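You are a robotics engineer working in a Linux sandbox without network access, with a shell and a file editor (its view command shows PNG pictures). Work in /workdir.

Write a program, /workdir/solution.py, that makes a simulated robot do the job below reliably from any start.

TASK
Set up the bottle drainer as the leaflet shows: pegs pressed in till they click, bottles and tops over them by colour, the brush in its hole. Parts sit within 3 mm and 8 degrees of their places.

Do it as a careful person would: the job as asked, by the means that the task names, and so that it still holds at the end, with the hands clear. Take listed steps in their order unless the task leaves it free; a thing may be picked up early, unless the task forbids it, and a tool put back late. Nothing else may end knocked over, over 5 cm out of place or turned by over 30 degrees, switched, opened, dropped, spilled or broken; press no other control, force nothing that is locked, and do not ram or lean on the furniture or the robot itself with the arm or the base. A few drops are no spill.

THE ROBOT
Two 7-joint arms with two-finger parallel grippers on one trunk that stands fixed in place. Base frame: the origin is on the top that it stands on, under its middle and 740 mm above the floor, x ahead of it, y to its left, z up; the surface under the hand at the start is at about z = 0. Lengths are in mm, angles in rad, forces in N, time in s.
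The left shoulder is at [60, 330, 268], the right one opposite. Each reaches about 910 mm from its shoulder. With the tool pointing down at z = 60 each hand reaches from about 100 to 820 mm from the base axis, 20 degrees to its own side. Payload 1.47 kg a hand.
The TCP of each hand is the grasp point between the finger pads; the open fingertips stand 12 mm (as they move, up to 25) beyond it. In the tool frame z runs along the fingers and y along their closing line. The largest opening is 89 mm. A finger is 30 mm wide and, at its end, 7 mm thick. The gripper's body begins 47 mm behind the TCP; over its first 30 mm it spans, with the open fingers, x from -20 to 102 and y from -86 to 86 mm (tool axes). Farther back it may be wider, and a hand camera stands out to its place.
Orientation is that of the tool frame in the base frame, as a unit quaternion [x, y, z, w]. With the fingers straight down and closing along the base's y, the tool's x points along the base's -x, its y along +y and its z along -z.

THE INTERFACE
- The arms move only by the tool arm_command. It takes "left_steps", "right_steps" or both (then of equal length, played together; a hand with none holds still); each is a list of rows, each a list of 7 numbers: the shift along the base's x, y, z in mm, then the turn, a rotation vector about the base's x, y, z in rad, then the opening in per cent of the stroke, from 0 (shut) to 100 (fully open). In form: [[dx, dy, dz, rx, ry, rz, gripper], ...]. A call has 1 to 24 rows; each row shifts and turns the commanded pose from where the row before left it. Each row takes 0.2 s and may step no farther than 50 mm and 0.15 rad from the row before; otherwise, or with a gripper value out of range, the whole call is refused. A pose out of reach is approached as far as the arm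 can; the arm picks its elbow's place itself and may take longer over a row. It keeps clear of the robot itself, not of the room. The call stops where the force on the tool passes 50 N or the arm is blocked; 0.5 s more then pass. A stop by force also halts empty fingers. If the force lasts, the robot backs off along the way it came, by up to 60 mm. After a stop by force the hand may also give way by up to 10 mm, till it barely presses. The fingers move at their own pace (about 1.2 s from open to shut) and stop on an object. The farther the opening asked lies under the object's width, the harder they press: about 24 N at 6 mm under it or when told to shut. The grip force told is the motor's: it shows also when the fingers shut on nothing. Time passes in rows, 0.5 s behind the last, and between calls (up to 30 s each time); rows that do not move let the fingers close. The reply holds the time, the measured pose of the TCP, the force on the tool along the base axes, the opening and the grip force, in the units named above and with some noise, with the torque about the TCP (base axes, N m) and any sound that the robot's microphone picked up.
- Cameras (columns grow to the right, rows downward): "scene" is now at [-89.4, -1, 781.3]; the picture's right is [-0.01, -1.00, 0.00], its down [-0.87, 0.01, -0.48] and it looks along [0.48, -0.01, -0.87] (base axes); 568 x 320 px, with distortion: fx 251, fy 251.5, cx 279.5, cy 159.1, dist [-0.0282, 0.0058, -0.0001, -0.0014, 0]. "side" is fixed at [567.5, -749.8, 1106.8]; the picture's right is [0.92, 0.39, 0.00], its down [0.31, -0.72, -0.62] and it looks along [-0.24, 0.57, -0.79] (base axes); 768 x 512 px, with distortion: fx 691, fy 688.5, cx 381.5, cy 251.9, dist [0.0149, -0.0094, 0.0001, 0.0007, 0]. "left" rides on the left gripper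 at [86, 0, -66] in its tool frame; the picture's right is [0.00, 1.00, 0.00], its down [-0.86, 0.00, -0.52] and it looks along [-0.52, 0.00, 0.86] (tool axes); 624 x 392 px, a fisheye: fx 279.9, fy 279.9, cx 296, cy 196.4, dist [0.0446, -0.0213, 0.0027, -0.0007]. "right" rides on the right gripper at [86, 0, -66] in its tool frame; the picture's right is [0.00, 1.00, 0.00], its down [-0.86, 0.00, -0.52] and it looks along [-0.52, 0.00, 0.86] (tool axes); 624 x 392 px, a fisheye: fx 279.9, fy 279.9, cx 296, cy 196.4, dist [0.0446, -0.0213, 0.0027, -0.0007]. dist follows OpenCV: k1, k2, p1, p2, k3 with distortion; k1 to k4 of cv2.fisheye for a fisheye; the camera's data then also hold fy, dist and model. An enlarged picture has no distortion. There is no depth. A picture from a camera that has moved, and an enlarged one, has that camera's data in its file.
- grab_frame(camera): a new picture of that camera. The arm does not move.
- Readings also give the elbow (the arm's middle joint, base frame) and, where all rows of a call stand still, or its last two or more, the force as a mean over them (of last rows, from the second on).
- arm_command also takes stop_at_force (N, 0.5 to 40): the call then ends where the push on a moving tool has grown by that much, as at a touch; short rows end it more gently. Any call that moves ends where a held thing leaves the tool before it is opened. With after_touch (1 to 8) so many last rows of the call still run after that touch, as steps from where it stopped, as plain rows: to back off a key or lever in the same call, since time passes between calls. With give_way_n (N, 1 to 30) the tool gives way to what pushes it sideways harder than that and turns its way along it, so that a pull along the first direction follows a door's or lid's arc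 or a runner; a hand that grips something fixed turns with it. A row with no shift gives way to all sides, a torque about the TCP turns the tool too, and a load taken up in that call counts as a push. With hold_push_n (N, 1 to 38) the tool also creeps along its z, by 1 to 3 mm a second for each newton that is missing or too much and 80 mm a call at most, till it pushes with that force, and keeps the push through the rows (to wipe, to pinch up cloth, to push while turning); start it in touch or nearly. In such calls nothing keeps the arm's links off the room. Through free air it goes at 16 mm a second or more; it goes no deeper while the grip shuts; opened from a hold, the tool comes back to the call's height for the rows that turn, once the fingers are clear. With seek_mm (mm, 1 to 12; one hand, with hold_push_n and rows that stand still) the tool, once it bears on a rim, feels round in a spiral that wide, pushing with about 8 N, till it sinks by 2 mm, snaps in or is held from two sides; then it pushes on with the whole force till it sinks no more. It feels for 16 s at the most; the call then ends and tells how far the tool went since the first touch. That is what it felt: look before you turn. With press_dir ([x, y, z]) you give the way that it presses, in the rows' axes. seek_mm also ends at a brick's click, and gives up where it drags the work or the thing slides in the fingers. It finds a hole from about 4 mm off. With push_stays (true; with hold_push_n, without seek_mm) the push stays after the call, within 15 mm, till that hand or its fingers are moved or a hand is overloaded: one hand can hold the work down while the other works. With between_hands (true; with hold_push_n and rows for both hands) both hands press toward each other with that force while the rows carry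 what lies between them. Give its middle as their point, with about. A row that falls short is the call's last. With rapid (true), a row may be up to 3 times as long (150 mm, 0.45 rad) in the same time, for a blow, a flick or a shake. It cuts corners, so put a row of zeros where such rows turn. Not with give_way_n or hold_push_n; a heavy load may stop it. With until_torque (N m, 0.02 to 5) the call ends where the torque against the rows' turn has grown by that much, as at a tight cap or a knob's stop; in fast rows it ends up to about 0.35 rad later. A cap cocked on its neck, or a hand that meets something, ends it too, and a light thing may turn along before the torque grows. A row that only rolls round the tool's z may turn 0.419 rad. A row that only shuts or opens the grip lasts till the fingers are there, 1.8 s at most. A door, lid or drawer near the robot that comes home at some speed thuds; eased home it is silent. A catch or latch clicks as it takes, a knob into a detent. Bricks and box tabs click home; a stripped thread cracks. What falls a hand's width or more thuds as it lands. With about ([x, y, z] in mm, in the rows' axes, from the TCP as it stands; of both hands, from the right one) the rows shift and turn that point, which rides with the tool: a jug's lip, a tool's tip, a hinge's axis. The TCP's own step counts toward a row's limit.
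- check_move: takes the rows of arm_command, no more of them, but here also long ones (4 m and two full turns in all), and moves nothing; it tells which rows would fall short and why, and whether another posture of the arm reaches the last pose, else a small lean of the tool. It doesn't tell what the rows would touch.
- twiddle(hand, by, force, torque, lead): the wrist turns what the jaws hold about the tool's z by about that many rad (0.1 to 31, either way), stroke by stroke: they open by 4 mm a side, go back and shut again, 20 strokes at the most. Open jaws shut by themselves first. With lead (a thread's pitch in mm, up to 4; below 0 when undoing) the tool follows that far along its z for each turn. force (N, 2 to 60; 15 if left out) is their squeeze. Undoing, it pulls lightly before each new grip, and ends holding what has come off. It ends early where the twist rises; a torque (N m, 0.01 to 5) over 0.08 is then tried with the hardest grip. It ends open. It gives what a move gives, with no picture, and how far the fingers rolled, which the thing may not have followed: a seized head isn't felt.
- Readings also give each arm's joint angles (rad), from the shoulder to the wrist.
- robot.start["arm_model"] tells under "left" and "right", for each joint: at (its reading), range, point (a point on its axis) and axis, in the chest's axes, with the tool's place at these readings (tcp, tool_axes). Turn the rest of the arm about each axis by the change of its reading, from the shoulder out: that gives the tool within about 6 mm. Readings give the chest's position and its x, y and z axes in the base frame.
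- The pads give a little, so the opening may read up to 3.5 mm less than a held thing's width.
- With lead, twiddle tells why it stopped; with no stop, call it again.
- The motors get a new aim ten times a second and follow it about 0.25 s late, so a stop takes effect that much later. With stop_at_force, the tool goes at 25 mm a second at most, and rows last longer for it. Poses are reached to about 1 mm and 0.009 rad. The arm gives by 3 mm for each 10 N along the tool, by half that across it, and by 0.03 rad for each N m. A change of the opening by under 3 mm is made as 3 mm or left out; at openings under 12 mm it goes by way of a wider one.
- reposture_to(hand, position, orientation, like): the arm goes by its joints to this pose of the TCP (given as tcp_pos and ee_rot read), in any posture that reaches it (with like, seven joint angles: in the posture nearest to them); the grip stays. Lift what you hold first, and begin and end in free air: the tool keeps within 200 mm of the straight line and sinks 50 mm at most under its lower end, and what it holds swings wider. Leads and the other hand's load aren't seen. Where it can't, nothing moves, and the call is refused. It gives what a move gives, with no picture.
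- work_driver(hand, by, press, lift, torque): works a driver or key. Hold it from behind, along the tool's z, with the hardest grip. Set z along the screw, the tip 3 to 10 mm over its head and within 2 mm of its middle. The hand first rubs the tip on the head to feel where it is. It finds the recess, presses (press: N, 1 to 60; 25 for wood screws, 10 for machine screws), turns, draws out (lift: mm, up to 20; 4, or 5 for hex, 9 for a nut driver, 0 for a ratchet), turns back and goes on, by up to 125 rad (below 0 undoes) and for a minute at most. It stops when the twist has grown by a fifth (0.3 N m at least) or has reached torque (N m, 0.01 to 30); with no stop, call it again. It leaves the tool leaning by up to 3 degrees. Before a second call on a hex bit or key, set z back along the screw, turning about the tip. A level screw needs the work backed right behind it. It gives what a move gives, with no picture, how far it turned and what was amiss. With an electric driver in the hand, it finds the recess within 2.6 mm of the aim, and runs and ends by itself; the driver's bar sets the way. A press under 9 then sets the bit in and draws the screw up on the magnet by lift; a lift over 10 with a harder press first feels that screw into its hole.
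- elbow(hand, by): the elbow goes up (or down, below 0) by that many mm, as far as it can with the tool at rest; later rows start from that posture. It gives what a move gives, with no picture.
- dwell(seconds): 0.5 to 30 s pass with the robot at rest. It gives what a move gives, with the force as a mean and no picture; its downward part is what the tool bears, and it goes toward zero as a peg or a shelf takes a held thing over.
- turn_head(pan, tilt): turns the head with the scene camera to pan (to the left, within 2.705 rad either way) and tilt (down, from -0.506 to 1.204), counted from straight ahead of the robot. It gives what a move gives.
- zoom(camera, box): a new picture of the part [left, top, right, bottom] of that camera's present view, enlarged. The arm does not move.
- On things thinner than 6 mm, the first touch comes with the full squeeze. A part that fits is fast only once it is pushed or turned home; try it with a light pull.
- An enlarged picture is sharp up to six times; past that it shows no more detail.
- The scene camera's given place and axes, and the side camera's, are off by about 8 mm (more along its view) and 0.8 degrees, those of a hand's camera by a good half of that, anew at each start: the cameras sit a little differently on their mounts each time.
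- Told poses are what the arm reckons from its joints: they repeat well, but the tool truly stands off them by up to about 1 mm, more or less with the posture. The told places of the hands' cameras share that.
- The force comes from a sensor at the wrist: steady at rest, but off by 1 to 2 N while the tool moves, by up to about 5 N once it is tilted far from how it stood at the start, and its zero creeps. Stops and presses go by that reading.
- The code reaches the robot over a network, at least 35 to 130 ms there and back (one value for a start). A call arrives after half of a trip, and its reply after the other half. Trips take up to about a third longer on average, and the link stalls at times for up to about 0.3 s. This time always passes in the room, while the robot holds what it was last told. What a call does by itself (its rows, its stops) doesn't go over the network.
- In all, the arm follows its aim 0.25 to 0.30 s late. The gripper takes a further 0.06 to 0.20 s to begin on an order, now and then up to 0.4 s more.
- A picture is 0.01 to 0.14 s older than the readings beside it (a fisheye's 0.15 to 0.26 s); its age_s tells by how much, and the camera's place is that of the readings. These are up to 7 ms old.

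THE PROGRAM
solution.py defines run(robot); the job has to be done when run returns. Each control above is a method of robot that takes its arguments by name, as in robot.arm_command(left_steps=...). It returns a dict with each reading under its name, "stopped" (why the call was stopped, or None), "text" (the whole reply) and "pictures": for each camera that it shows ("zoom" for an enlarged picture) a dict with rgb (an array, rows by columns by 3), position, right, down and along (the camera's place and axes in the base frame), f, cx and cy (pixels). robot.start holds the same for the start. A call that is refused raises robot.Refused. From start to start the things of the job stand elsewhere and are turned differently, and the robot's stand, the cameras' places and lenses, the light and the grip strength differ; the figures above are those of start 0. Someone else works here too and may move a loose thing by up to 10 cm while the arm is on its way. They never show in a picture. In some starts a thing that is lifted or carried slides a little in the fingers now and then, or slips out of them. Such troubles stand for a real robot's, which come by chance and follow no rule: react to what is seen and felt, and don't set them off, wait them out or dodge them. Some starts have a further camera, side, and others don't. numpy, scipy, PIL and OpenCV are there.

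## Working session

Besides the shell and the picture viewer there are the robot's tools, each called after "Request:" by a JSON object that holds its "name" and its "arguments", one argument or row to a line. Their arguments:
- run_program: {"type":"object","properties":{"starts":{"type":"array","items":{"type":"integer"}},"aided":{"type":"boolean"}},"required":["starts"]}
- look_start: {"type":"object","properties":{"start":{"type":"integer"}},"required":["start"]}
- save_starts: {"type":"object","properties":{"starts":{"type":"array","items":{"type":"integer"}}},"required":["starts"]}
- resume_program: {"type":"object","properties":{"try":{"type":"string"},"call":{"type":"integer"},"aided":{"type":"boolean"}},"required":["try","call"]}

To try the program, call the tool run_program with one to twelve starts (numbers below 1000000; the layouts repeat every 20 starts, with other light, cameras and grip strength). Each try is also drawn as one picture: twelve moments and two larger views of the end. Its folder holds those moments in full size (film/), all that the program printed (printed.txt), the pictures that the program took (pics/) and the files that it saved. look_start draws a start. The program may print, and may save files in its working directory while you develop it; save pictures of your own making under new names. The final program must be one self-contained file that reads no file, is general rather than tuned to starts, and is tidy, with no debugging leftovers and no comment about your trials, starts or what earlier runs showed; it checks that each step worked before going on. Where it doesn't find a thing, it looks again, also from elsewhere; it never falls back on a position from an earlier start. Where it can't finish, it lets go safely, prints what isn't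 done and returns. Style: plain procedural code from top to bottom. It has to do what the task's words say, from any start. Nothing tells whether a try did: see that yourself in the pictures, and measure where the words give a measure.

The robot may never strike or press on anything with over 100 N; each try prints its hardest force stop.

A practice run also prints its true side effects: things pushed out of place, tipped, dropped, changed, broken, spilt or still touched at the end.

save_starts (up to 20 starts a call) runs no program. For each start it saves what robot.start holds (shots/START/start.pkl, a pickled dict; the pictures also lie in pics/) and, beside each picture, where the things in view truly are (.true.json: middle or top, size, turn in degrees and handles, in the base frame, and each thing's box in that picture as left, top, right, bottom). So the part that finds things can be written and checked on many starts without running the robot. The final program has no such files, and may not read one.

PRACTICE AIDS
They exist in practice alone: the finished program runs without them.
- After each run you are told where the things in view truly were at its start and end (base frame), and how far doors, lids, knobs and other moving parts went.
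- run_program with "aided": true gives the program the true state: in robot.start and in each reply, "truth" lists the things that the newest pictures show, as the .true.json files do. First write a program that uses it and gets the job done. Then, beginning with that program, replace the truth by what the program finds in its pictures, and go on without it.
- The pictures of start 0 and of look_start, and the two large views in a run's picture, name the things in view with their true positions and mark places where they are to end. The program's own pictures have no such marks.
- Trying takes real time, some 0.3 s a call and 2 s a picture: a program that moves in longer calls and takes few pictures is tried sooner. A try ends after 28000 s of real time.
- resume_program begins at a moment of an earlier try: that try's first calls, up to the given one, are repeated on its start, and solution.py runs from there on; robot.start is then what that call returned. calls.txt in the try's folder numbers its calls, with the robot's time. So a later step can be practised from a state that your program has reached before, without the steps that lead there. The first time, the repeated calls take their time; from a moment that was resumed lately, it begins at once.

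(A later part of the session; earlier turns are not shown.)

Request:
{"name": "run_program", "arguments": {
  "starts": [76,77,71,80,82,86,89,90],
  "aided": true
}}

```text
start 76: the program ran to its end; ended at 12956 s after 6299 calls; force stops 1, the hardest at 50 N; side effects: none; picture: runs/031_start76/film.png
truly, at the start (base frame, mm): drainer base middle [294.0, 60.0, 14.0], turned -3.0 degrees; pink baby bottle middle [342.0, -275.0, 57.0], turned -92.0 degrees; pink bottle top middle [433.0, -190.0, 30.0], turned -92.0 degrees; green baby bottle middle [430.0, -278.0, 57.0], turned -92.0 degrees; green bottle top middle [124.0, -172.0, 26.0], turned -69.0 degrees; blue baby bottle middle [177.0, -257.0, 53.0], turned -7.0 degrees; blue bottle top middle [345.0, -187.0, 30.0], turned -92.0 degrees; teat brush middle [444.0, 386.0, 79.0], turned -88.0 degrees; long peg middle [357.0, 438.0, 54.0], turned -88.0 degrees; long peg middle [359.0, 383.0, 54.0], turned -88.0 degrees; long peg middle [361.0, 328.0, 54.0], turned -88.0 degrees; short peg middle [316.0, 455.0, 11.0], turned 178.0 degrees; short peg middle [322.0, 344.0, 11.0], turned -132.0 degrees; short peg middle [271.0, 325.0, 24.0], turned -88.0 degrees; drainer leaflet middle [613.0, 125.0, 133.0], turned -91.0 degrees; grey tray middle [349.0, 383.0, 13.0], turned -88.0 degrees
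truly, at the end (base frame, mm): drainer base middle [292.0, 63.0, 14.0], turned -3.0 degrees; pink baby bottle middle [184.0, 105.0, 80.0], turned -91.0 degrees; pink bottle top middle [377.0, -70.0, 15.0], turned 62.0 degrees; green baby bottle middle [264.0, 100.0, 80.0], turned -168.0 degrees; green bottle top middle [259.0, 24.0, 53.0], turned 157.0 degrees; blue baby bottle middle [409.0, 62.0, 53.0], turned 150.0 degrees; blue bottle top middle [339.0, 20.0, 53.0], turned -76.0 degrees; teat brush middle [474.0, 307.0, 18.0], turned -11.0 degrees; long peg middle [264.0, 100.0, 63.0], turned 168.0 degrees; long peg middle [343.0, 98.0, 63.0], turned -79.0 degrees; long peg middle [184.0, 105.0, 63.0], turned -88.0 degrees; short peg middle [260.0, 25.0, 33.0], turned -104.0 degrees; short peg middle [339.0, 20.0, 33.0], turned -87.0 degrees; short peg middle [180.0, 29.0, 33.0], turned -162.0 degrees; glass brush middle [350.0, -685.0, 99.0], turned -90.0 degrees; steel beaker middle [265.0, -685.0, 57.0], turned -90.0 degrees

start 77: the program ran to its end; ended at 4101 s after 2092 calls; force stops 0; side effects: none; picture: runs/031_start77/film.png
truly, at the start (base frame, mm): drainer base middle [293.0, 80.0, 14.0], turned -125.0 degrees; pink baby bottle middle [356.0, -252.0, 57.0], turned -91.0 degrees; pink bottle top middle [445.0, -166.0, 30.0], turned -91.0 degrees; green baby bottle middle [444.0, -254.0, 57.0], turned -91.0 degrees; green bottle top middle [250.0, -154.0, 30.0], turned 82.0 degrees; blue baby bottle middle [163.0, -209.0, 53.0], turned 80.0 degrees; blue bottle top middle [357.0, -164.0, 30.0], turned -91.0 degrees; teat brush middle [433.0, 389.0, 79.0], turned -87.0 degrees; long peg middle [345.0, 439.0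, 54.0], turned -87.0 degrees; long peg middle [349.0, 384.0, 54.0], turned -87.0 degrees; long peg middle [352.0, 329.0, 54.0], turned -87.0 degrees; short peg middle [223.0, 429.0, 11.0], turned -58.0 degrees; short peg middle [278.0, 382.0, 11.0], turned -79.0 degrees; short peg middle [262.0, 324.0, 24.0], turned -87.0 degrees; drainer leaflet middle [615.0, 85.0, 133.0], turned -90.0 degrees; cream tray middle [357.0, -208.0, 6.0], turned -91.0 degrees
truly, at the end (base frame, mm): drainer base middle [289.0, 82.0, 14.0], turned -124.0 degrees; pink baby bottle middle [380.0, 152.0, 80.0], turned -90.0 degrees; pink bottle top middle [317.0, 195.0, 53.0], turned 29.0 degrees; green baby bottle middle [336.0, 86.0, 80.0], turned -30.0 degrees; green bottle top middle [274.0, 129.0, 53.0], turned 29.0 degrees; blue baby bottle middle [291.0, 19.0, 80.0], turned 80.0 degrees; blue bottle top middle [228.0, 63.0, 53.0], turned -15.0 degrees; teat brush middle [221.0, -18.0, 82.0], turned 90.0 degrees; long peg middle [380.0, 152.0, 63.0], turned -86.0 degrees; long peg middle [336.0, 86.0, 63.0], turned -87.0 degrees; long peg middle [507.0, 195.0, 7.0], turned 2.0 degrees; short peg middle [146.0, 320.0, 7.0], turned 87.0 degrees; short peg middle [273.0, 129.0, 34.0], turned -131.0 degrees; short peg middle [318.0, 195.0, 34.0], turned 18.0 degrees; glass brush middle [350.0, -685.0, 99.0], turned -90.0 degrees; steel beaker middle [265.0, -685.0, 57.0], turned -90.0 degrees

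start 71: the program ran to its end; ended at 2262 s after 1511 calls; force stops 0; side effects: none; picture: runs/031_start71/film.png
truly, at the start (base frame, mm): drainer base middle [296.0, 108.0, 14.0], turned -18.0 degrees; pink baby bottle middle [321.0, -213.0, 57.0], turned -92.0 degrees; pink bottle top middle [412.0, -128.0, 30.0], turned -92.0 degrees; green baby bottle middle [409.0, -216.0, 57.0], turned -92.0 degrees; green bottle top middle [223.0, -105.0, 30.0], turned 7.0 degrees; blue baby bottle middle [225.0, -243.0, 57.0], turned 101.0 degrees; blue bottle top middle [325.0, -125.0, 30.0], turned -92.0 degrees; teat brush middle [438.0, 425.0, 79.0], turned -89.0 degrees; long peg middle [351.0, 478.0, 54.0], turned -89.0 degrees; long peg middle [353.0, 423.0, 54.0], turned -89.0 degrees; long peg middle [354.0, 368.0, 54.0], turned -89.0 degrees; short peg middle [245.0, 457.0, 11.0], turned -25.0 degrees; short peg middle [222.0, 410.0, 11.0], turned -34.0 degrees; short peg middle [264.0, 366.0, 24.0], turned -89.0 degrees; drainer leaflet middle [607.0, 125.0, 133.0], turned -89.0 degrees; grey tray middle [343.0, 423.0, 13.0], turned -89.0 degrees
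truly, at the end (base frame, mm): drainer base middle [292.0, 112.0, 14.0], turned -19.0 degrees; pink baby bottle middle [201.0, 182.0, 80.0], turned 83.0 degrees; pink bottle top middle [175.0, 109.0, 53.0], turned -2.0 degrees; green baby bottle middle [276.0, 155.0, 80.0], turned 167.0 degrees; green bottle top middle [250.0, 83.0, 53.0], turned -53.0 degrees; blue baby bottle middle [351.0, 129.0, 80.0], turned 27.0 degrees; blue bottle top middle [326.0, 57.0, 53.0], turned -1.0 degrees; teat brush middle [405.0, 73.0, 82.0], turned -121.0 degrees; long peg middle [351.0, 129.0, 63.0], turned 149.0 degrees; long peg middle [275.0, 156.0, 63.0], turned -69.0 degrees; long peg middle [200.0, 182.0, 63.0], turned -89.0 degrees; short peg middle [251.0, 84.0, 33.0], turned 62.0 degrees; short peg middle [326.0, 58.0, 33.0], turned 119.0 degrees; short peg middle [175.0, 110.0, 33.0], turned -165.0 degrees; glass brush middle [350.0, -635.0, 99.0], turned -90.0 degrees; steel beaker middle [265.0, -635.0, 57.0], turned -90.0 degrees

start 80: the program ran to its end; ended at 1770 s after 1105 calls; force stops 0; side effects: none; picture: runs/031_start80/film.png
truly, at the start (base frame, mm): drainer base middle [294.0, -50.0, 14.0], turned -176.0 degrees; pink baby bottle middle [347.0, -344.0, 57.0], turned -78.0 degrees; pink bottle top middle [414.0, -239.0, 30.0], turned -78.0 degrees; green baby bottle middle [433.0, -325.0, 57.0], turned -78.0 degrees; green bottle top middle [214.0, -265.0, 30.0], turned -129.0 degrees; blue baby bottle middle [241.0, -365.0, 57.0], turned 169.0 degrees; blue bottle top middle [328.0, -258.0, 30.0], turned -78.0 degrees; teat brush middle [446.0, 292.0, 79.0], turned -87.0 degrees; long peg middle [358.0, 343.0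, 54.0], turned -87.0 degrees; long peg middle [361.0, 288.0, 54.0], turned -87.0 degrees; long peg middle [363.0, 233.0, 54.0], turned -87.0 degrees; short peg middle [253.0, 364.0, 11.0], turned -19.0 degrees; short peg middle [225.0, 310.0, 11.0], turned 104.0 degrees; short peg middle [273.0, 229.0, 24.0], turned -87.0 degrees; grey tray middle [351.0, 288.0, 13.0], turned -87.0 degrees; drainer leaflet middle [615.0, -37.0, 133.0], turned -91.0 degrees
truly, at the end (base frame, mm): drainer base middle [293.0, -49.0, 14.0], turned -176.0 degrees; pink baby bottle middle [404.0, -77.0, 80.0], turned -78.0 degrees; pink bottle top middle [400.0, -2.0, 53.0], turned -72.0 degrees; green baby bottle middle [326.0, -83.0, 80.0], turned -94.0 degrees; green bottle top middle [320.0, -6.0, 53.0], turned -98.0 degrees; blue baby bottle middle [247.0, -88.0, 80.0], turned 169.0 degrees; blue bottle top middle [240.0, -12.0, 53.0], turned -33.0 degrees; teat brush middle [173.0, -57.0, 82.0], turned -57.0 degrees; long peg middle [325.0, -83.0, 63.0], turned -28.0 degrees; long peg middle [246.0, -88.0, 63.0], turned 107.0 degrees; long peg middle [405.0, -77.0, 63.0], turned -87.0 degrees; short peg middle [240.0, -13.0, 33.0], turned -88.0 degrees; short peg middle [320.0, -7.0, 33.0], turned 76.0 degrees; short peg middle [400.0, -2.0, 33.0], turned -101.0 degrees; yellow tea towel middle [288.0, -587.0, 28.0], its own corners [[285.0, -630.0, 1.0], [256.0, -708.0, 1.0], [338.0, -592.0, 1.0], [334.0, -452.0, 1.0]], 19% lying open; orange t-shirt middle [158.0, 714.0, 32.0], its own corners (two of the hem, then the upper outer ends) [[71.0, 706.0, 2.0], [144.0, 719.0, 1.0], [204.0, 616.0, 1.0], [100.0, 790.0, 1.0]], the middle of its top edge [246.0, 691.0, 2.0], 21%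 lying open

start 82: the program ran to its end; ended at 2244 s after 1236 calls; force stops 0; side effects: none; picture: runs/031_start82/film.png
truly, at the start (base frame, mm): drainer base middle [278.0, 49.0, 14.0], turned -132.0 degrees; pink baby bottle middle [293.0, -311.0, 57.0], turned -91.0 degrees; pink bottle top middle [381.0, -224.0, 30.0], turned -91.0 degrees; green baby bottle middle [381.0, -312.0, 57.0], turned -91.0 degrees; green bottle top middle [119.0, -233.0, 26.0], turned 71.0 degrees; blue baby bottle middle [182.0, -343.0, 57.0], turned -4.0 degrees; blue bottle top middle [293.0, -223.0, 30.0], turned -91.0 degrees; teat brush middle [385.0, 330.0, 79.0], turned -90.0 degrees; long peg middle [300.0, 385.0, 54.0], turned -90.0 degrees; long peg middle [300.0, 330.0, 54.0], turned -90.0 degrees; long peg middle [300.0, 275.0, 54.0], turned -90.0 degrees; short peg middle [255.0, 370.0, 11.0], turned 132.0 degrees; short peg middle [210.0, 330.0, 24.0], turned -90.0 degrees; short peg middle [210.0, 275.0, 24.0], turned -90.0 degrees; drainer leaflet middle [559.0, 3.0, 133.0], turned -89.0 degrees; grey tray middle [290.0, 330.0, 13.0], turned -90.0 degrees
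truly, at the end (base frame, mm): drainer base middle [275.0, 52.0, 14.0], turned -132.0 degrees; pink baby bottle middle [376.0, 108.0, 80.0], turned 32.0 degrees; pink bottle top middle [317.0, 157.0, 53.0], turned 170.0 degrees; green baby bottle middle [322.0, 49.0, 80.0], turned -140.0 degrees; green bottle top middle [266.0, 101.0, 53.0], turned -169.0 degrees; blue baby bottle middle [268.0, -11.0, 80.0], turned 56.0 degrees; blue bottle top middle [211.0, 41.0, 53.0], turned -15.0 degrees; teat brush middle [311.0, 220.0, 18.0], turned -68.0 degrees; long peg middle [376.0, 109.0, 63.0], turned -90.0 degrees; long peg middle [322.0, 50.0, 63.0], turned -90.0 degrees; long peg middle [268.0, -10.0, 63.0], turned 71.0 degrees; short peg middle [266.0, 101.0, 33.0], turned 164.0 degrees; short peg middle [319.0, 160.0, 33.0], turned -90.0 degrees; short peg middle [212.0, 41.0, 33.0], turned -60.0 degrees; glass brush middle [300.0, -735.0, 99.0], turned -90.0 degrees; yellow tea towel middle [238.0, -537.0, 28.0], its own corners [[235.0, -580.0, 1.0], [206.0, -658.0, 1.0], [288.0, -542.0, 1.0], [284.0, -403.0, 1.0]], 19% lying open

start 86: the program ran to its end; ended at 5469 s after 2775 calls; force stops 2, the hardest at 59 N; side effects: none; picture: runs/031_start86/film.png
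truly, at the start (base frame, mm): drainer base middle [280.0, -67.0, 14.0], turned 6.0 degrees; pink baby bottle middle [356.0, -347.0, 57.0], turned -89.0 degrees; pink bottle top middle [443.0, -258.0, 30.0], turned -89.0 degrees; green baby bottle middle [444.0, -346.0, 57.0], turned -89.0 degrees; green bottle top middle [267.0, -260.0, 30.0], turned -89.0 degrees; blue baby bottle middle [177.0, -359.0, 53.0], turned 113.0 degrees; blue bottle top middle [355.0, -259.0, 30.0], turned -89.0 degrees; teat brush middle [444.0, 285.0, 79.0], turned -88.0 degrees; long peg middle [356.0, 336.0, 54.0], turned -88.0 degrees; long peg middle [359.0, 281.0, 54.0], turned -88.0 degrees; long peg middle [361.0, 226.0, 54.0], turned -88.0 degrees; short peg middle [328.0, 319.0, 11.0], turned -72.0 degrees; short peg middle [289.0, 267.0, 11.0], turned 45.0 degrees; short peg middle [271.0, 223.0, 24.0], turned -88.0 degrees; drainer leaflet middle [615.0, -15.0, 133.0], turned -90.0 degrees; grey tray middle [349.0, 281.0, 13.0], turned -88.0 degrees
truly, at the end (base frame, mm): drainer base middle [278.0, -65.0, 14.0], turned 5.0 degrees; pink baby bottle middle [166.0, -39.0, 80.0], turned -129.0 degrees; pink bottle top middle [172.0, -114.0, 53.0], turned 1.0 degrees; green baby bottle middle [245.0, -32.0, 80.0], turned -90.0 degrees; green bottle top middle [249.0, -106.0, 53.0], turned -161.0 degrees; blue baby bottle middle [326.0, -25.0, 80.0], turned 112.0 degrees; blue bottle top middle [285.0, -59.0, 42.0], turned -76.0 degrees; teat brush middle [346.0, 41.0, 15.0], turned -97.0 degrees; long peg middle [245.0, -32.0, 63.0], turned -29.0 degrees; long peg middle [325.0, -25.0, 63.0], turned 15.0 degrees; long peg middle [165.0, -39.0, 64.0], turned -88.0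 degrees; short peg middle [252.0, -108.0, 33.0], turned -1.0 degrees; short peg middle [332.0, -100.0, 33.0], turned -61.0 degrees; short peg middle [172.0, -115.0, 34.0], turned -88.0 degrees; yellow tea towel middle [288.0, -587.0, 28.0], its own corners [[285.0, -630.0, 1.0], [256.0, -708.0, 1.0], [338.0, -592.0, 1.0], [334.0, -452.0, 1.0]], 19% lying open; orange t-shirt middle [158.0, 714.0, 32.0], its own corners (two of the hem, then the upper outer ends) [[71.0, 706.0, 2.0], [144.0, 719.0, 1.0], [204.0, 616.0, 1.0], [100.0, 790.0, 1.0]], the middle of its top edge [246.0, 691.0, 2.0], 21% lying open

start 89: the program ran to its end; ended at 1747 s after 1133 calls; force stops 0; side effects: none; picture: runs/031_start89/film.png
truly, at the start (base frame, mm): drainer base middle [262.0, 77.0, 14.0], turned 15.0 degrees; pink baby bottle middle [303.0, -286.0, 57.0], turned -87.0 degrees; pink bottle top middle [387.0, -195.0, 30.0], turned -87.0 degrees; green baby bottle middle [391.0, -283.0, 57.0], turned -87.0 degrees; green bottle top middle [116.0, -246.0, 26.0], turned 12.0 degrees; blue baby bottle middle [195.0, -315.0, 57.0], turned -111.0 degrees; blue bottle top middle [299.0, -199.0, 30.0], turned -87.0 degrees; teat brush middle [389.0, 352.0, 79.0], turned -82.0 degrees; long peg middle [297.0, 395.0, 54.0], turned -82.0 degrees; long peg middle [305.0, 340.0, 54.0], turned -82.0 degrees; long peg middle [312.0, 286.0, 54.0], turned -82.0 degrees; short peg middle [186.0, 412.0, 11.0], turned -171.0 degrees; short peg middle [238.0, 354.0, 11.0], turned -135.0 degrees; short peg middle [223.0, 274.0, 24.0], turned -82.0 degrees; drainer leaflet middle [560.0, 24.0, 133.0], turned -90.0 degrees; cream tray middle [301.0, -243.0, 6.0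], turned -87.0 degrees
truly, at the end (base frame, mm): drainer base middle [260.0, 79.0, 14.0], turned 14.0 degrees; pink baby bottle middle [144.0, 88.0, 80.0], turned -87.0 degrees; pink bottle top middle [163.0, 12.0, 53.0], turned -43.0 degrees; green baby bottle middle [223.0, 107.0, 80.0], turned 52.0 degrees; green bottle top middle [241.0, 32.0, 53.0], turned -93.0 degrees; blue baby bottle middle [301.0, 126.0, 80.0], turned -111.0 degrees; blue bottle top middle [319.0, 53.0, 53.0], turned -148.0 degrees; teat brush middle [377.0, 108.0, 82.0], turned -81.0 degrees; long peg middle [223.0, 107.0, 63.0], turned 174.0 degrees; long peg middle [300.0, 126.0, 64.0], turned -60.0 degrees; long peg middle [145.0, 88.0, 63.0], turned -84.0 degrees; short peg middle [319.0, 52.0, 33.0], turned -121.0 degrees; short peg middle [241.0, 33.0, 34.0], turned 104.0 degrees; short peg middle [163.0, 14.0, 34.0], turned -85.0 degrees; glass brush middle [300.0, -735.0, 99.0], turned -90.0 degrees; yellow tea towel middle [238.0, -537.0, 28.0], its own corners [[235.0, -580.0, 1.0], [206.0, -658.0, 1.0], [288.0, -542.0, 1.0], [284.0, -403.0, 1.0]], 19% lying open

start 90: the program ran to its end; ended at 2468 s after 1517 calls; force stops 0; side effects: none; picture: runs/031_start90/film.png
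truly, at the start (base frame, mm): drainer base middle [300.0, 149.0, 14.0], turned -33.0 degrees; pink baby bottle middle [353.0, -195.0, 57.0], turned -90.0 degrees; pink bottle top middle [440.0, -106.0, 30.0], turned -90.0 degrees; green baby bottle middle [441.0, -194.0, 57.0], turned -90.0 degrees; green bottle top middle [137.0, -172.0, 26.0], turned 120.0 degrees; blue baby bottle middle [235.0, -214.0, 57.0], turned -95.0 degrees; blue bottle top middle [352.0, -107.0, 30.0], turned -90.0 degrees; teat brush middle [449.0, 448.0, 79.0], turned -87.0 degrees; long peg middle [361.0, 499.0, 54.0], turned -87.0 degrees; long peg middle [364.0, 444.0, 54.0], turned -87.0 degrees; long peg middle [367.0, 389.0, 54.0], turned -87.0 degrees; short peg middle [244.0, 520.0, 11.0], turned -22.0 degrees; short peg middle [256.0, 415.0, 11.0], turned -45.0 degrees; short peg middle [277.0, 384.0, 24.0], turned -87.0 degrees; grey tray middle [354.0, 443.0, 13.0], turned -87.0 degrees; drainer leaflet middle [615.0, 135.0, 133.0], turned -90.0 degrees
truly, at the end (base frame, mm): drainer base middle [295.0, 152.0, 14.0], turned -33.0 degrees; pink baby bottle middle [223.0, 242.0, 80.0], turned -75.0 degrees; pink bottle top middle [182.0, 177.0, 53.0], turned 138.0 degrees; green baby bottle middle [291.0, 198.0, 80.0], turned -84.0 degrees; green bottle top middle [248.0, 134.0, 53.0], turned -90.0 degrees; blue baby bottle middle [359.0, 155.0, 80.0], turned -97.0 degrees; blue bottle top middle [316.0, 90.0, 53.0], turned -90.0 degrees; teat brush middle [396.0, 86.0, 82.0], turned -133.0 degrees; long peg middle [357.0, 155.0, 63.0], turned -150.0 degrees; long peg middle [290.0, 198.0, 63.0], turned -101.0 degrees; long peg middle [223.0, 242.0, 63.0], turned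 -86.0 degrees; short peg middle [316.0, 91.0, 33.0], turned 1.0 degrees; short peg middle [248.0, 134.0, 33.0], turned -61.0 degrees; short peg middle [181.0, 178.0, 34.0], turned -163.0 degrees; glass brush middle [350.0, -635.0, 99.0], turned -90.0 degrees; steel beaker middle [265.0, -635.0, 57.0], turned -90.0 degrees
```

```bash
cd /workdir; for d in runs/031*; do echo "== $d $(stat -c %y $d/log.txt | cut -c12-16)"; grep -E "^[a-zA-Z]| DROP | lying |blocked|passed its" $d/log.txt | grep -vE "^calib|^DROPS|^Not done" | sed -E 's/^ *[0-9]+ #[0-9]+ lying/lying/; s/ TRUE.*//' | cut -c1-110 | awk '{k=$0; gsub(/[-0-9. ]+/,"",k); if(!(k in c)){o[++n]=k;t[k]=$0} c[k]++} END{for(i=1;i<=n;i++)print c[o[i]],t[o[i]]}' | head -24; done
```

```text
== runs/031_start71 07:20
1   167 #83 DROP long peg 13 16
1 long peg in hole 1: the long peg slipped out of the fingers
1 lying pe long peg m[228.9 292.3   8. ] a[-87. -49.  -3.] s0.86
1 long peg in hole 3: the right hand does not get over that place
1   582 #378 DROP short peg 9 12
1 short peg in hole 5: the short peg slipped out of the fingers
2 lying pe short peg m[306.3 391.1  10.9] a[ 84. -55.   0.] s0.88
1   972 #647 DROP bottle 23 26
1 pink bottle: the bottle slipped out of the fingers
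1 lying pi bottle m[97.5 81.2 26.7] a[ 75. -66.   1.] s0.94
1  1391 #902 DROP top 16 19
1 green top: the top slipped out of the fingers
1  1600 #1041 DROP brush 15 18
1 yellow brush: the brush slipped out of the fingers
3 lying ye brush m[434.7 128.9  30.7] a[-35. -92. -18.] s0.94
1 yellow brush: the brush does not go into its place
1 yellow brush: the brush is not where it was
1 yellow brush: the fingers met something on their way to the brush
1 The drainer is set up.
== runs/031_start76 10:20
1   277 #176 DROP long peg 6 9
1 long peg in hole 3: the long peg slipped out of the fingers
5 lying pe short peg m[316.4 455.5  11. ] a[100.  -5.   1.] s0.83
1 lying pe long peg m[396.5 200.9   9.6] a[ 12. -99.  -5.] s0.84
1   489 #308 DROP short peg 12 15
1 short peg in hole 5: the short peg slipped out of the fingers
1   638 #399   TEXT arm_command stopped in row 1 (right hand): the force on the tool passed its limit at 50 N (t
1   638 #399   ! snap stopped in row 1 (right hand): the force on the tool passed its limit at 50 N (the reading
1 short peg in hole 6: the fingers met something on their way to the short peg
1  1017 #637 DROP bottle 19 22
1 blue bottle: the bottle slipped out of the fingers
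1 blue bottle: the part is nowhere to be seen
3 FAILED slot 8
1  1724 #984 DROP top 15 18
1 pink top: the top slipped out of the fingers
33 lying pi top m[189.6 -39.9  15.9] a[ 60. -65. -46.] s0.82
6 pink top: the top is not where it was
5 pink top: the fingers met something on their way to the top
1 12487 #6159 DROP brush 4 7
1 yellow brush: the brush slipped out of the fingers
19 lying ye brush m[476.5 305.1  22.5] a[   5. -100.    4.] s0.97
19 lying bl bottle m[408.3  61.6  53.3] a[51. 86.  1.] s0.89
19 yellow brush: there is no way to take the brush
== runs/031_start77 07:54
1   143 #74 DROP long peg 8 11
1 long peg in hole 1: the long peg slipped out of the fingers
47 lying pe long peg m[511.6 196.5  10.8] a[   1. -100.   -0.] s0.87
74 lying pe short peg m[222.2 431.6  11.2] a[-52.  85.  -2.] s0.93
2 long peg in hole 3: the long peg is not where it was
1 long peg in hole 3: there is no way to take the long peg
2 FAILED slot 2
17 short peg in hole 4: the fingers met something on their way to the short peg
1  1757 #815 DROP short peg 11 14
1 short peg in hole 5: the short peg slipped out of the fingers
7 short peg in hole 5: the left hand does not get over that place
1 short peg in hole 5: the short peg cannot be carried there
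9 While clearing up: the short peg cannot be carried there
2 short peg in hole 6: there is no way to take the short peg
1  3244 #1567 DROP bottle 18 21
1 green bottle: the bottle slipped out of the fingers
1 lying gr bottle m[442.3  14.8  27.2] a[ 84. -54.  -3.] s0.98
1  3603 #1795 DROP top 20 23
1 green top: the top slipped out of the fingers
1  3915 #1986 DROP brush 15 18
2 yellow brush: the brush slipped out of the fingers
2 lying ye brush m[468.9  90.7  14.5] a[   6. -100.   -0.] s0.97
== runs/031_start80 07:08
1   249 #168 DROP long peg 3 6
1 long peg in hole 3: the long peg slipped out of the fingers
3 lying pe short peg m[252.1 364.3  10.9] a[-94.  34.  -0.] s0.91
1 lying pe long peg m[447.5 250.5  11.9] a[ 58. -81.  -1.] s0.93
1   636 #422 DROP short peg 21 24
1 short peg in hole 6: the short peg slipped out of the fingers
1   959 #645 DROP bottle 16 19
1 green bottle: the bottle slipped out of the fingers
1  1522 #939 DROP top 14 17
1 pink top: the top slipped out of the fingers
1 The drainer is set up.
== runs/031_start82 07:22
1   157 #84 DROP long peg 14 17
1 long peg in hole 1: the long peg slipped out of the fingers
1 lying pe long peg m[327.1 127.3  34.1] a[-84.  55.  -1.] s0.84
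1   422 #263 DROP short peg 6 9
1 short peg in hole 4: the short peg slipped out of the fingers
2 lying pe short peg m[256.2 371.2  11. ] a[ 68. -74.   1.] s0.90
1   848 #538 DROP bottle 22 25
1 pink bottle: the bottle slipped out of the fingers
1 lying pi bottle m[ 306.7 -111.3   30. ] a[ 35. -94.  -2.] s0.82
1  1227 #788 DROP top 9 12
1 pink top: the top slipped out of the fingers
3 lying pi top m[403.4  -8.2  16. ] a[-40.  78. -48.] s0.96
2 pink top: the top is not where it was
1  1747 #1097 DROP brush 12 15
1 yellow brush: the brush slipped out of the fingers
19 lying ye brush m[309.8 219.2  20.2] a[-76. -64.  -2.] s0.93
19 yellow brush: there is no way to take the brush
1 FAILED slot 12
== runs/031_start86 08:20
1   270 #172 DROP long peg 9 12
1 long peg in hole 3: the long peg slipped out of the fingers
3 lying pe short peg m[327.2 319.   10.9] a[-30.  95.   0.] s0.94
1 lying pe long peg m[109.7 159.    7.4] a[-49. -87.  -2.] s0.92
1   636 #408   TEXT arm_command stopped in row 1 (left hand): the force on the tool passed its limit at 50 N (th
1   636 #408   ! snap stopped in row 1 (left hand): the force on the tool passed its limit at 50 N (the readings
1   675 #429 DROP short peg 10 13
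1 short peg in hole 6: the short peg slipped out of the fingers
1   874 #554   TEXT arm_command stopped in row 1 (right hand): the force on the tool passed its limit at 59 N (t
1   874 #554   ! snap stopped in row 1 (right hand): the force on the tool passed its limit at 59 N (the reading
1   907 #577 DROP bottle 20 23
1 pink bottle: the bottle slipped out of the fingers
1 lying pi bottle m[133.8 134.1  25.6] a[  -5. -100.    0.] s0.98
1  1319 #829 DROP top 9 12
1 blue top: the top slipped out of the fingers
37 lying bl top m[285.1 -59.8  44.8] a[-56. -69. -46.] s0.81
2 blue top: there is no way to take the top
2 FAILED slot 11
1  4329 #2284 DROP brush 15 18
1 yellow brush: the brush slipped out of the fingers
19 lying ye brush m[403.7  36.3  18.6] a[ 99. -16.   4.] s0.97
17 yellow brush: the fingers did not shut on the brush
== runs/031_start89 07:09
1   271 #180 DROP long peg 6 9
1 long peg in hole 3: the long peg slipped out of the fingers
8 lying pe short peg m[186.  411.5  10.9] a[99. 15. -0.] s0.89
1 lying pe long peg m[238.9 293.2  11.2] a[-11.  99.   0.] s0.86
1 short peg in hole 5: the short peg is not where it was
1   515 #333 DROP short peg 15 18
2 short peg in hole 5: the short peg slipped out of the fingers
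1  1169 #761 DROP bottle 15 18
1 green bottle: the bottle slipped out of the fingers
1 lying gr bottle m[ 240.1 -105.7   25.6] a[-100.   -4.   -0.] s0.97
1  1421 #918 DROP top 14 17
1 pink top: the top slipped out of the fingers
1 The drainer is set up.
== runs/031_start90 07:22
1   230 #115 DROP long peg 8 11
1 long peg in hole 1: the long peg slipped out of the fingers
1 lying pe long peg m[299.3 269.9  23.7] a[-57. -72.  39.] s0.84
1   700 #442 DROP short peg 18 21
1 short peg in hole 6: the short peg slipped out of the fingers
1 lying pe short peg m[473.7 631.4   6.9] a[-96.  27.   0.] s0.82
1   841 #534 DROP bottle 21 24
1 pink bottle: the bottle slipped out of the fingers
1 lying pi bottle m[58.1 58.5 25.4] a[-86.  51.   0.] s0.99
2 pink bottle: the left hand does not get over that place
1 pink bottle: the right hand does not get over that place
1  1456 #931 DROP top 6 9
2 pink top: the top slipped out of the fingers
7 lying pi top m[282.6 -83.5  19.3] a[-51. -73. -46.] s0.85
6 pink top: the top is not where it was
1 The drainer is set up.
```

```bash
cd /workdir && wc -l src/*.py && ls runs | tail -30
```

```text
   228 src/a_head.py
    76 src/b_camera.py
   171 src/c_motion.py
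   141 src/d_fit.py
   209 src/e_find.py
   414 src/f_plan.py
   165 src/g_look.py
   226 src/h_hands.py
   224 src/i_job.py
     8 src/x1.py
     7 src/x2.py
    30 src/x5.py
     9 src/x6.py
    38 src/x7.py
    27 src/x8.py
     8 src/x9.py
    91 src/x_dbg.py
    31 src/x_drop.py
    32 src/x_exp.py
    14 src/x_res.py
  2149 total
027_start40
027_start41
027_start42
027_start46
027_start49
027_start50
027_start53
027_start59
028_start49
029_start63
029_start64
029_start65
029_start67
029_start68
029_start71
029_start72
029_start74
029_start75
029_start76
029_start77
029_start78
030_start68
031_start71
031_start76
031_start77
031_start80
031_start82
031_start86
031_start89
031_start90
```

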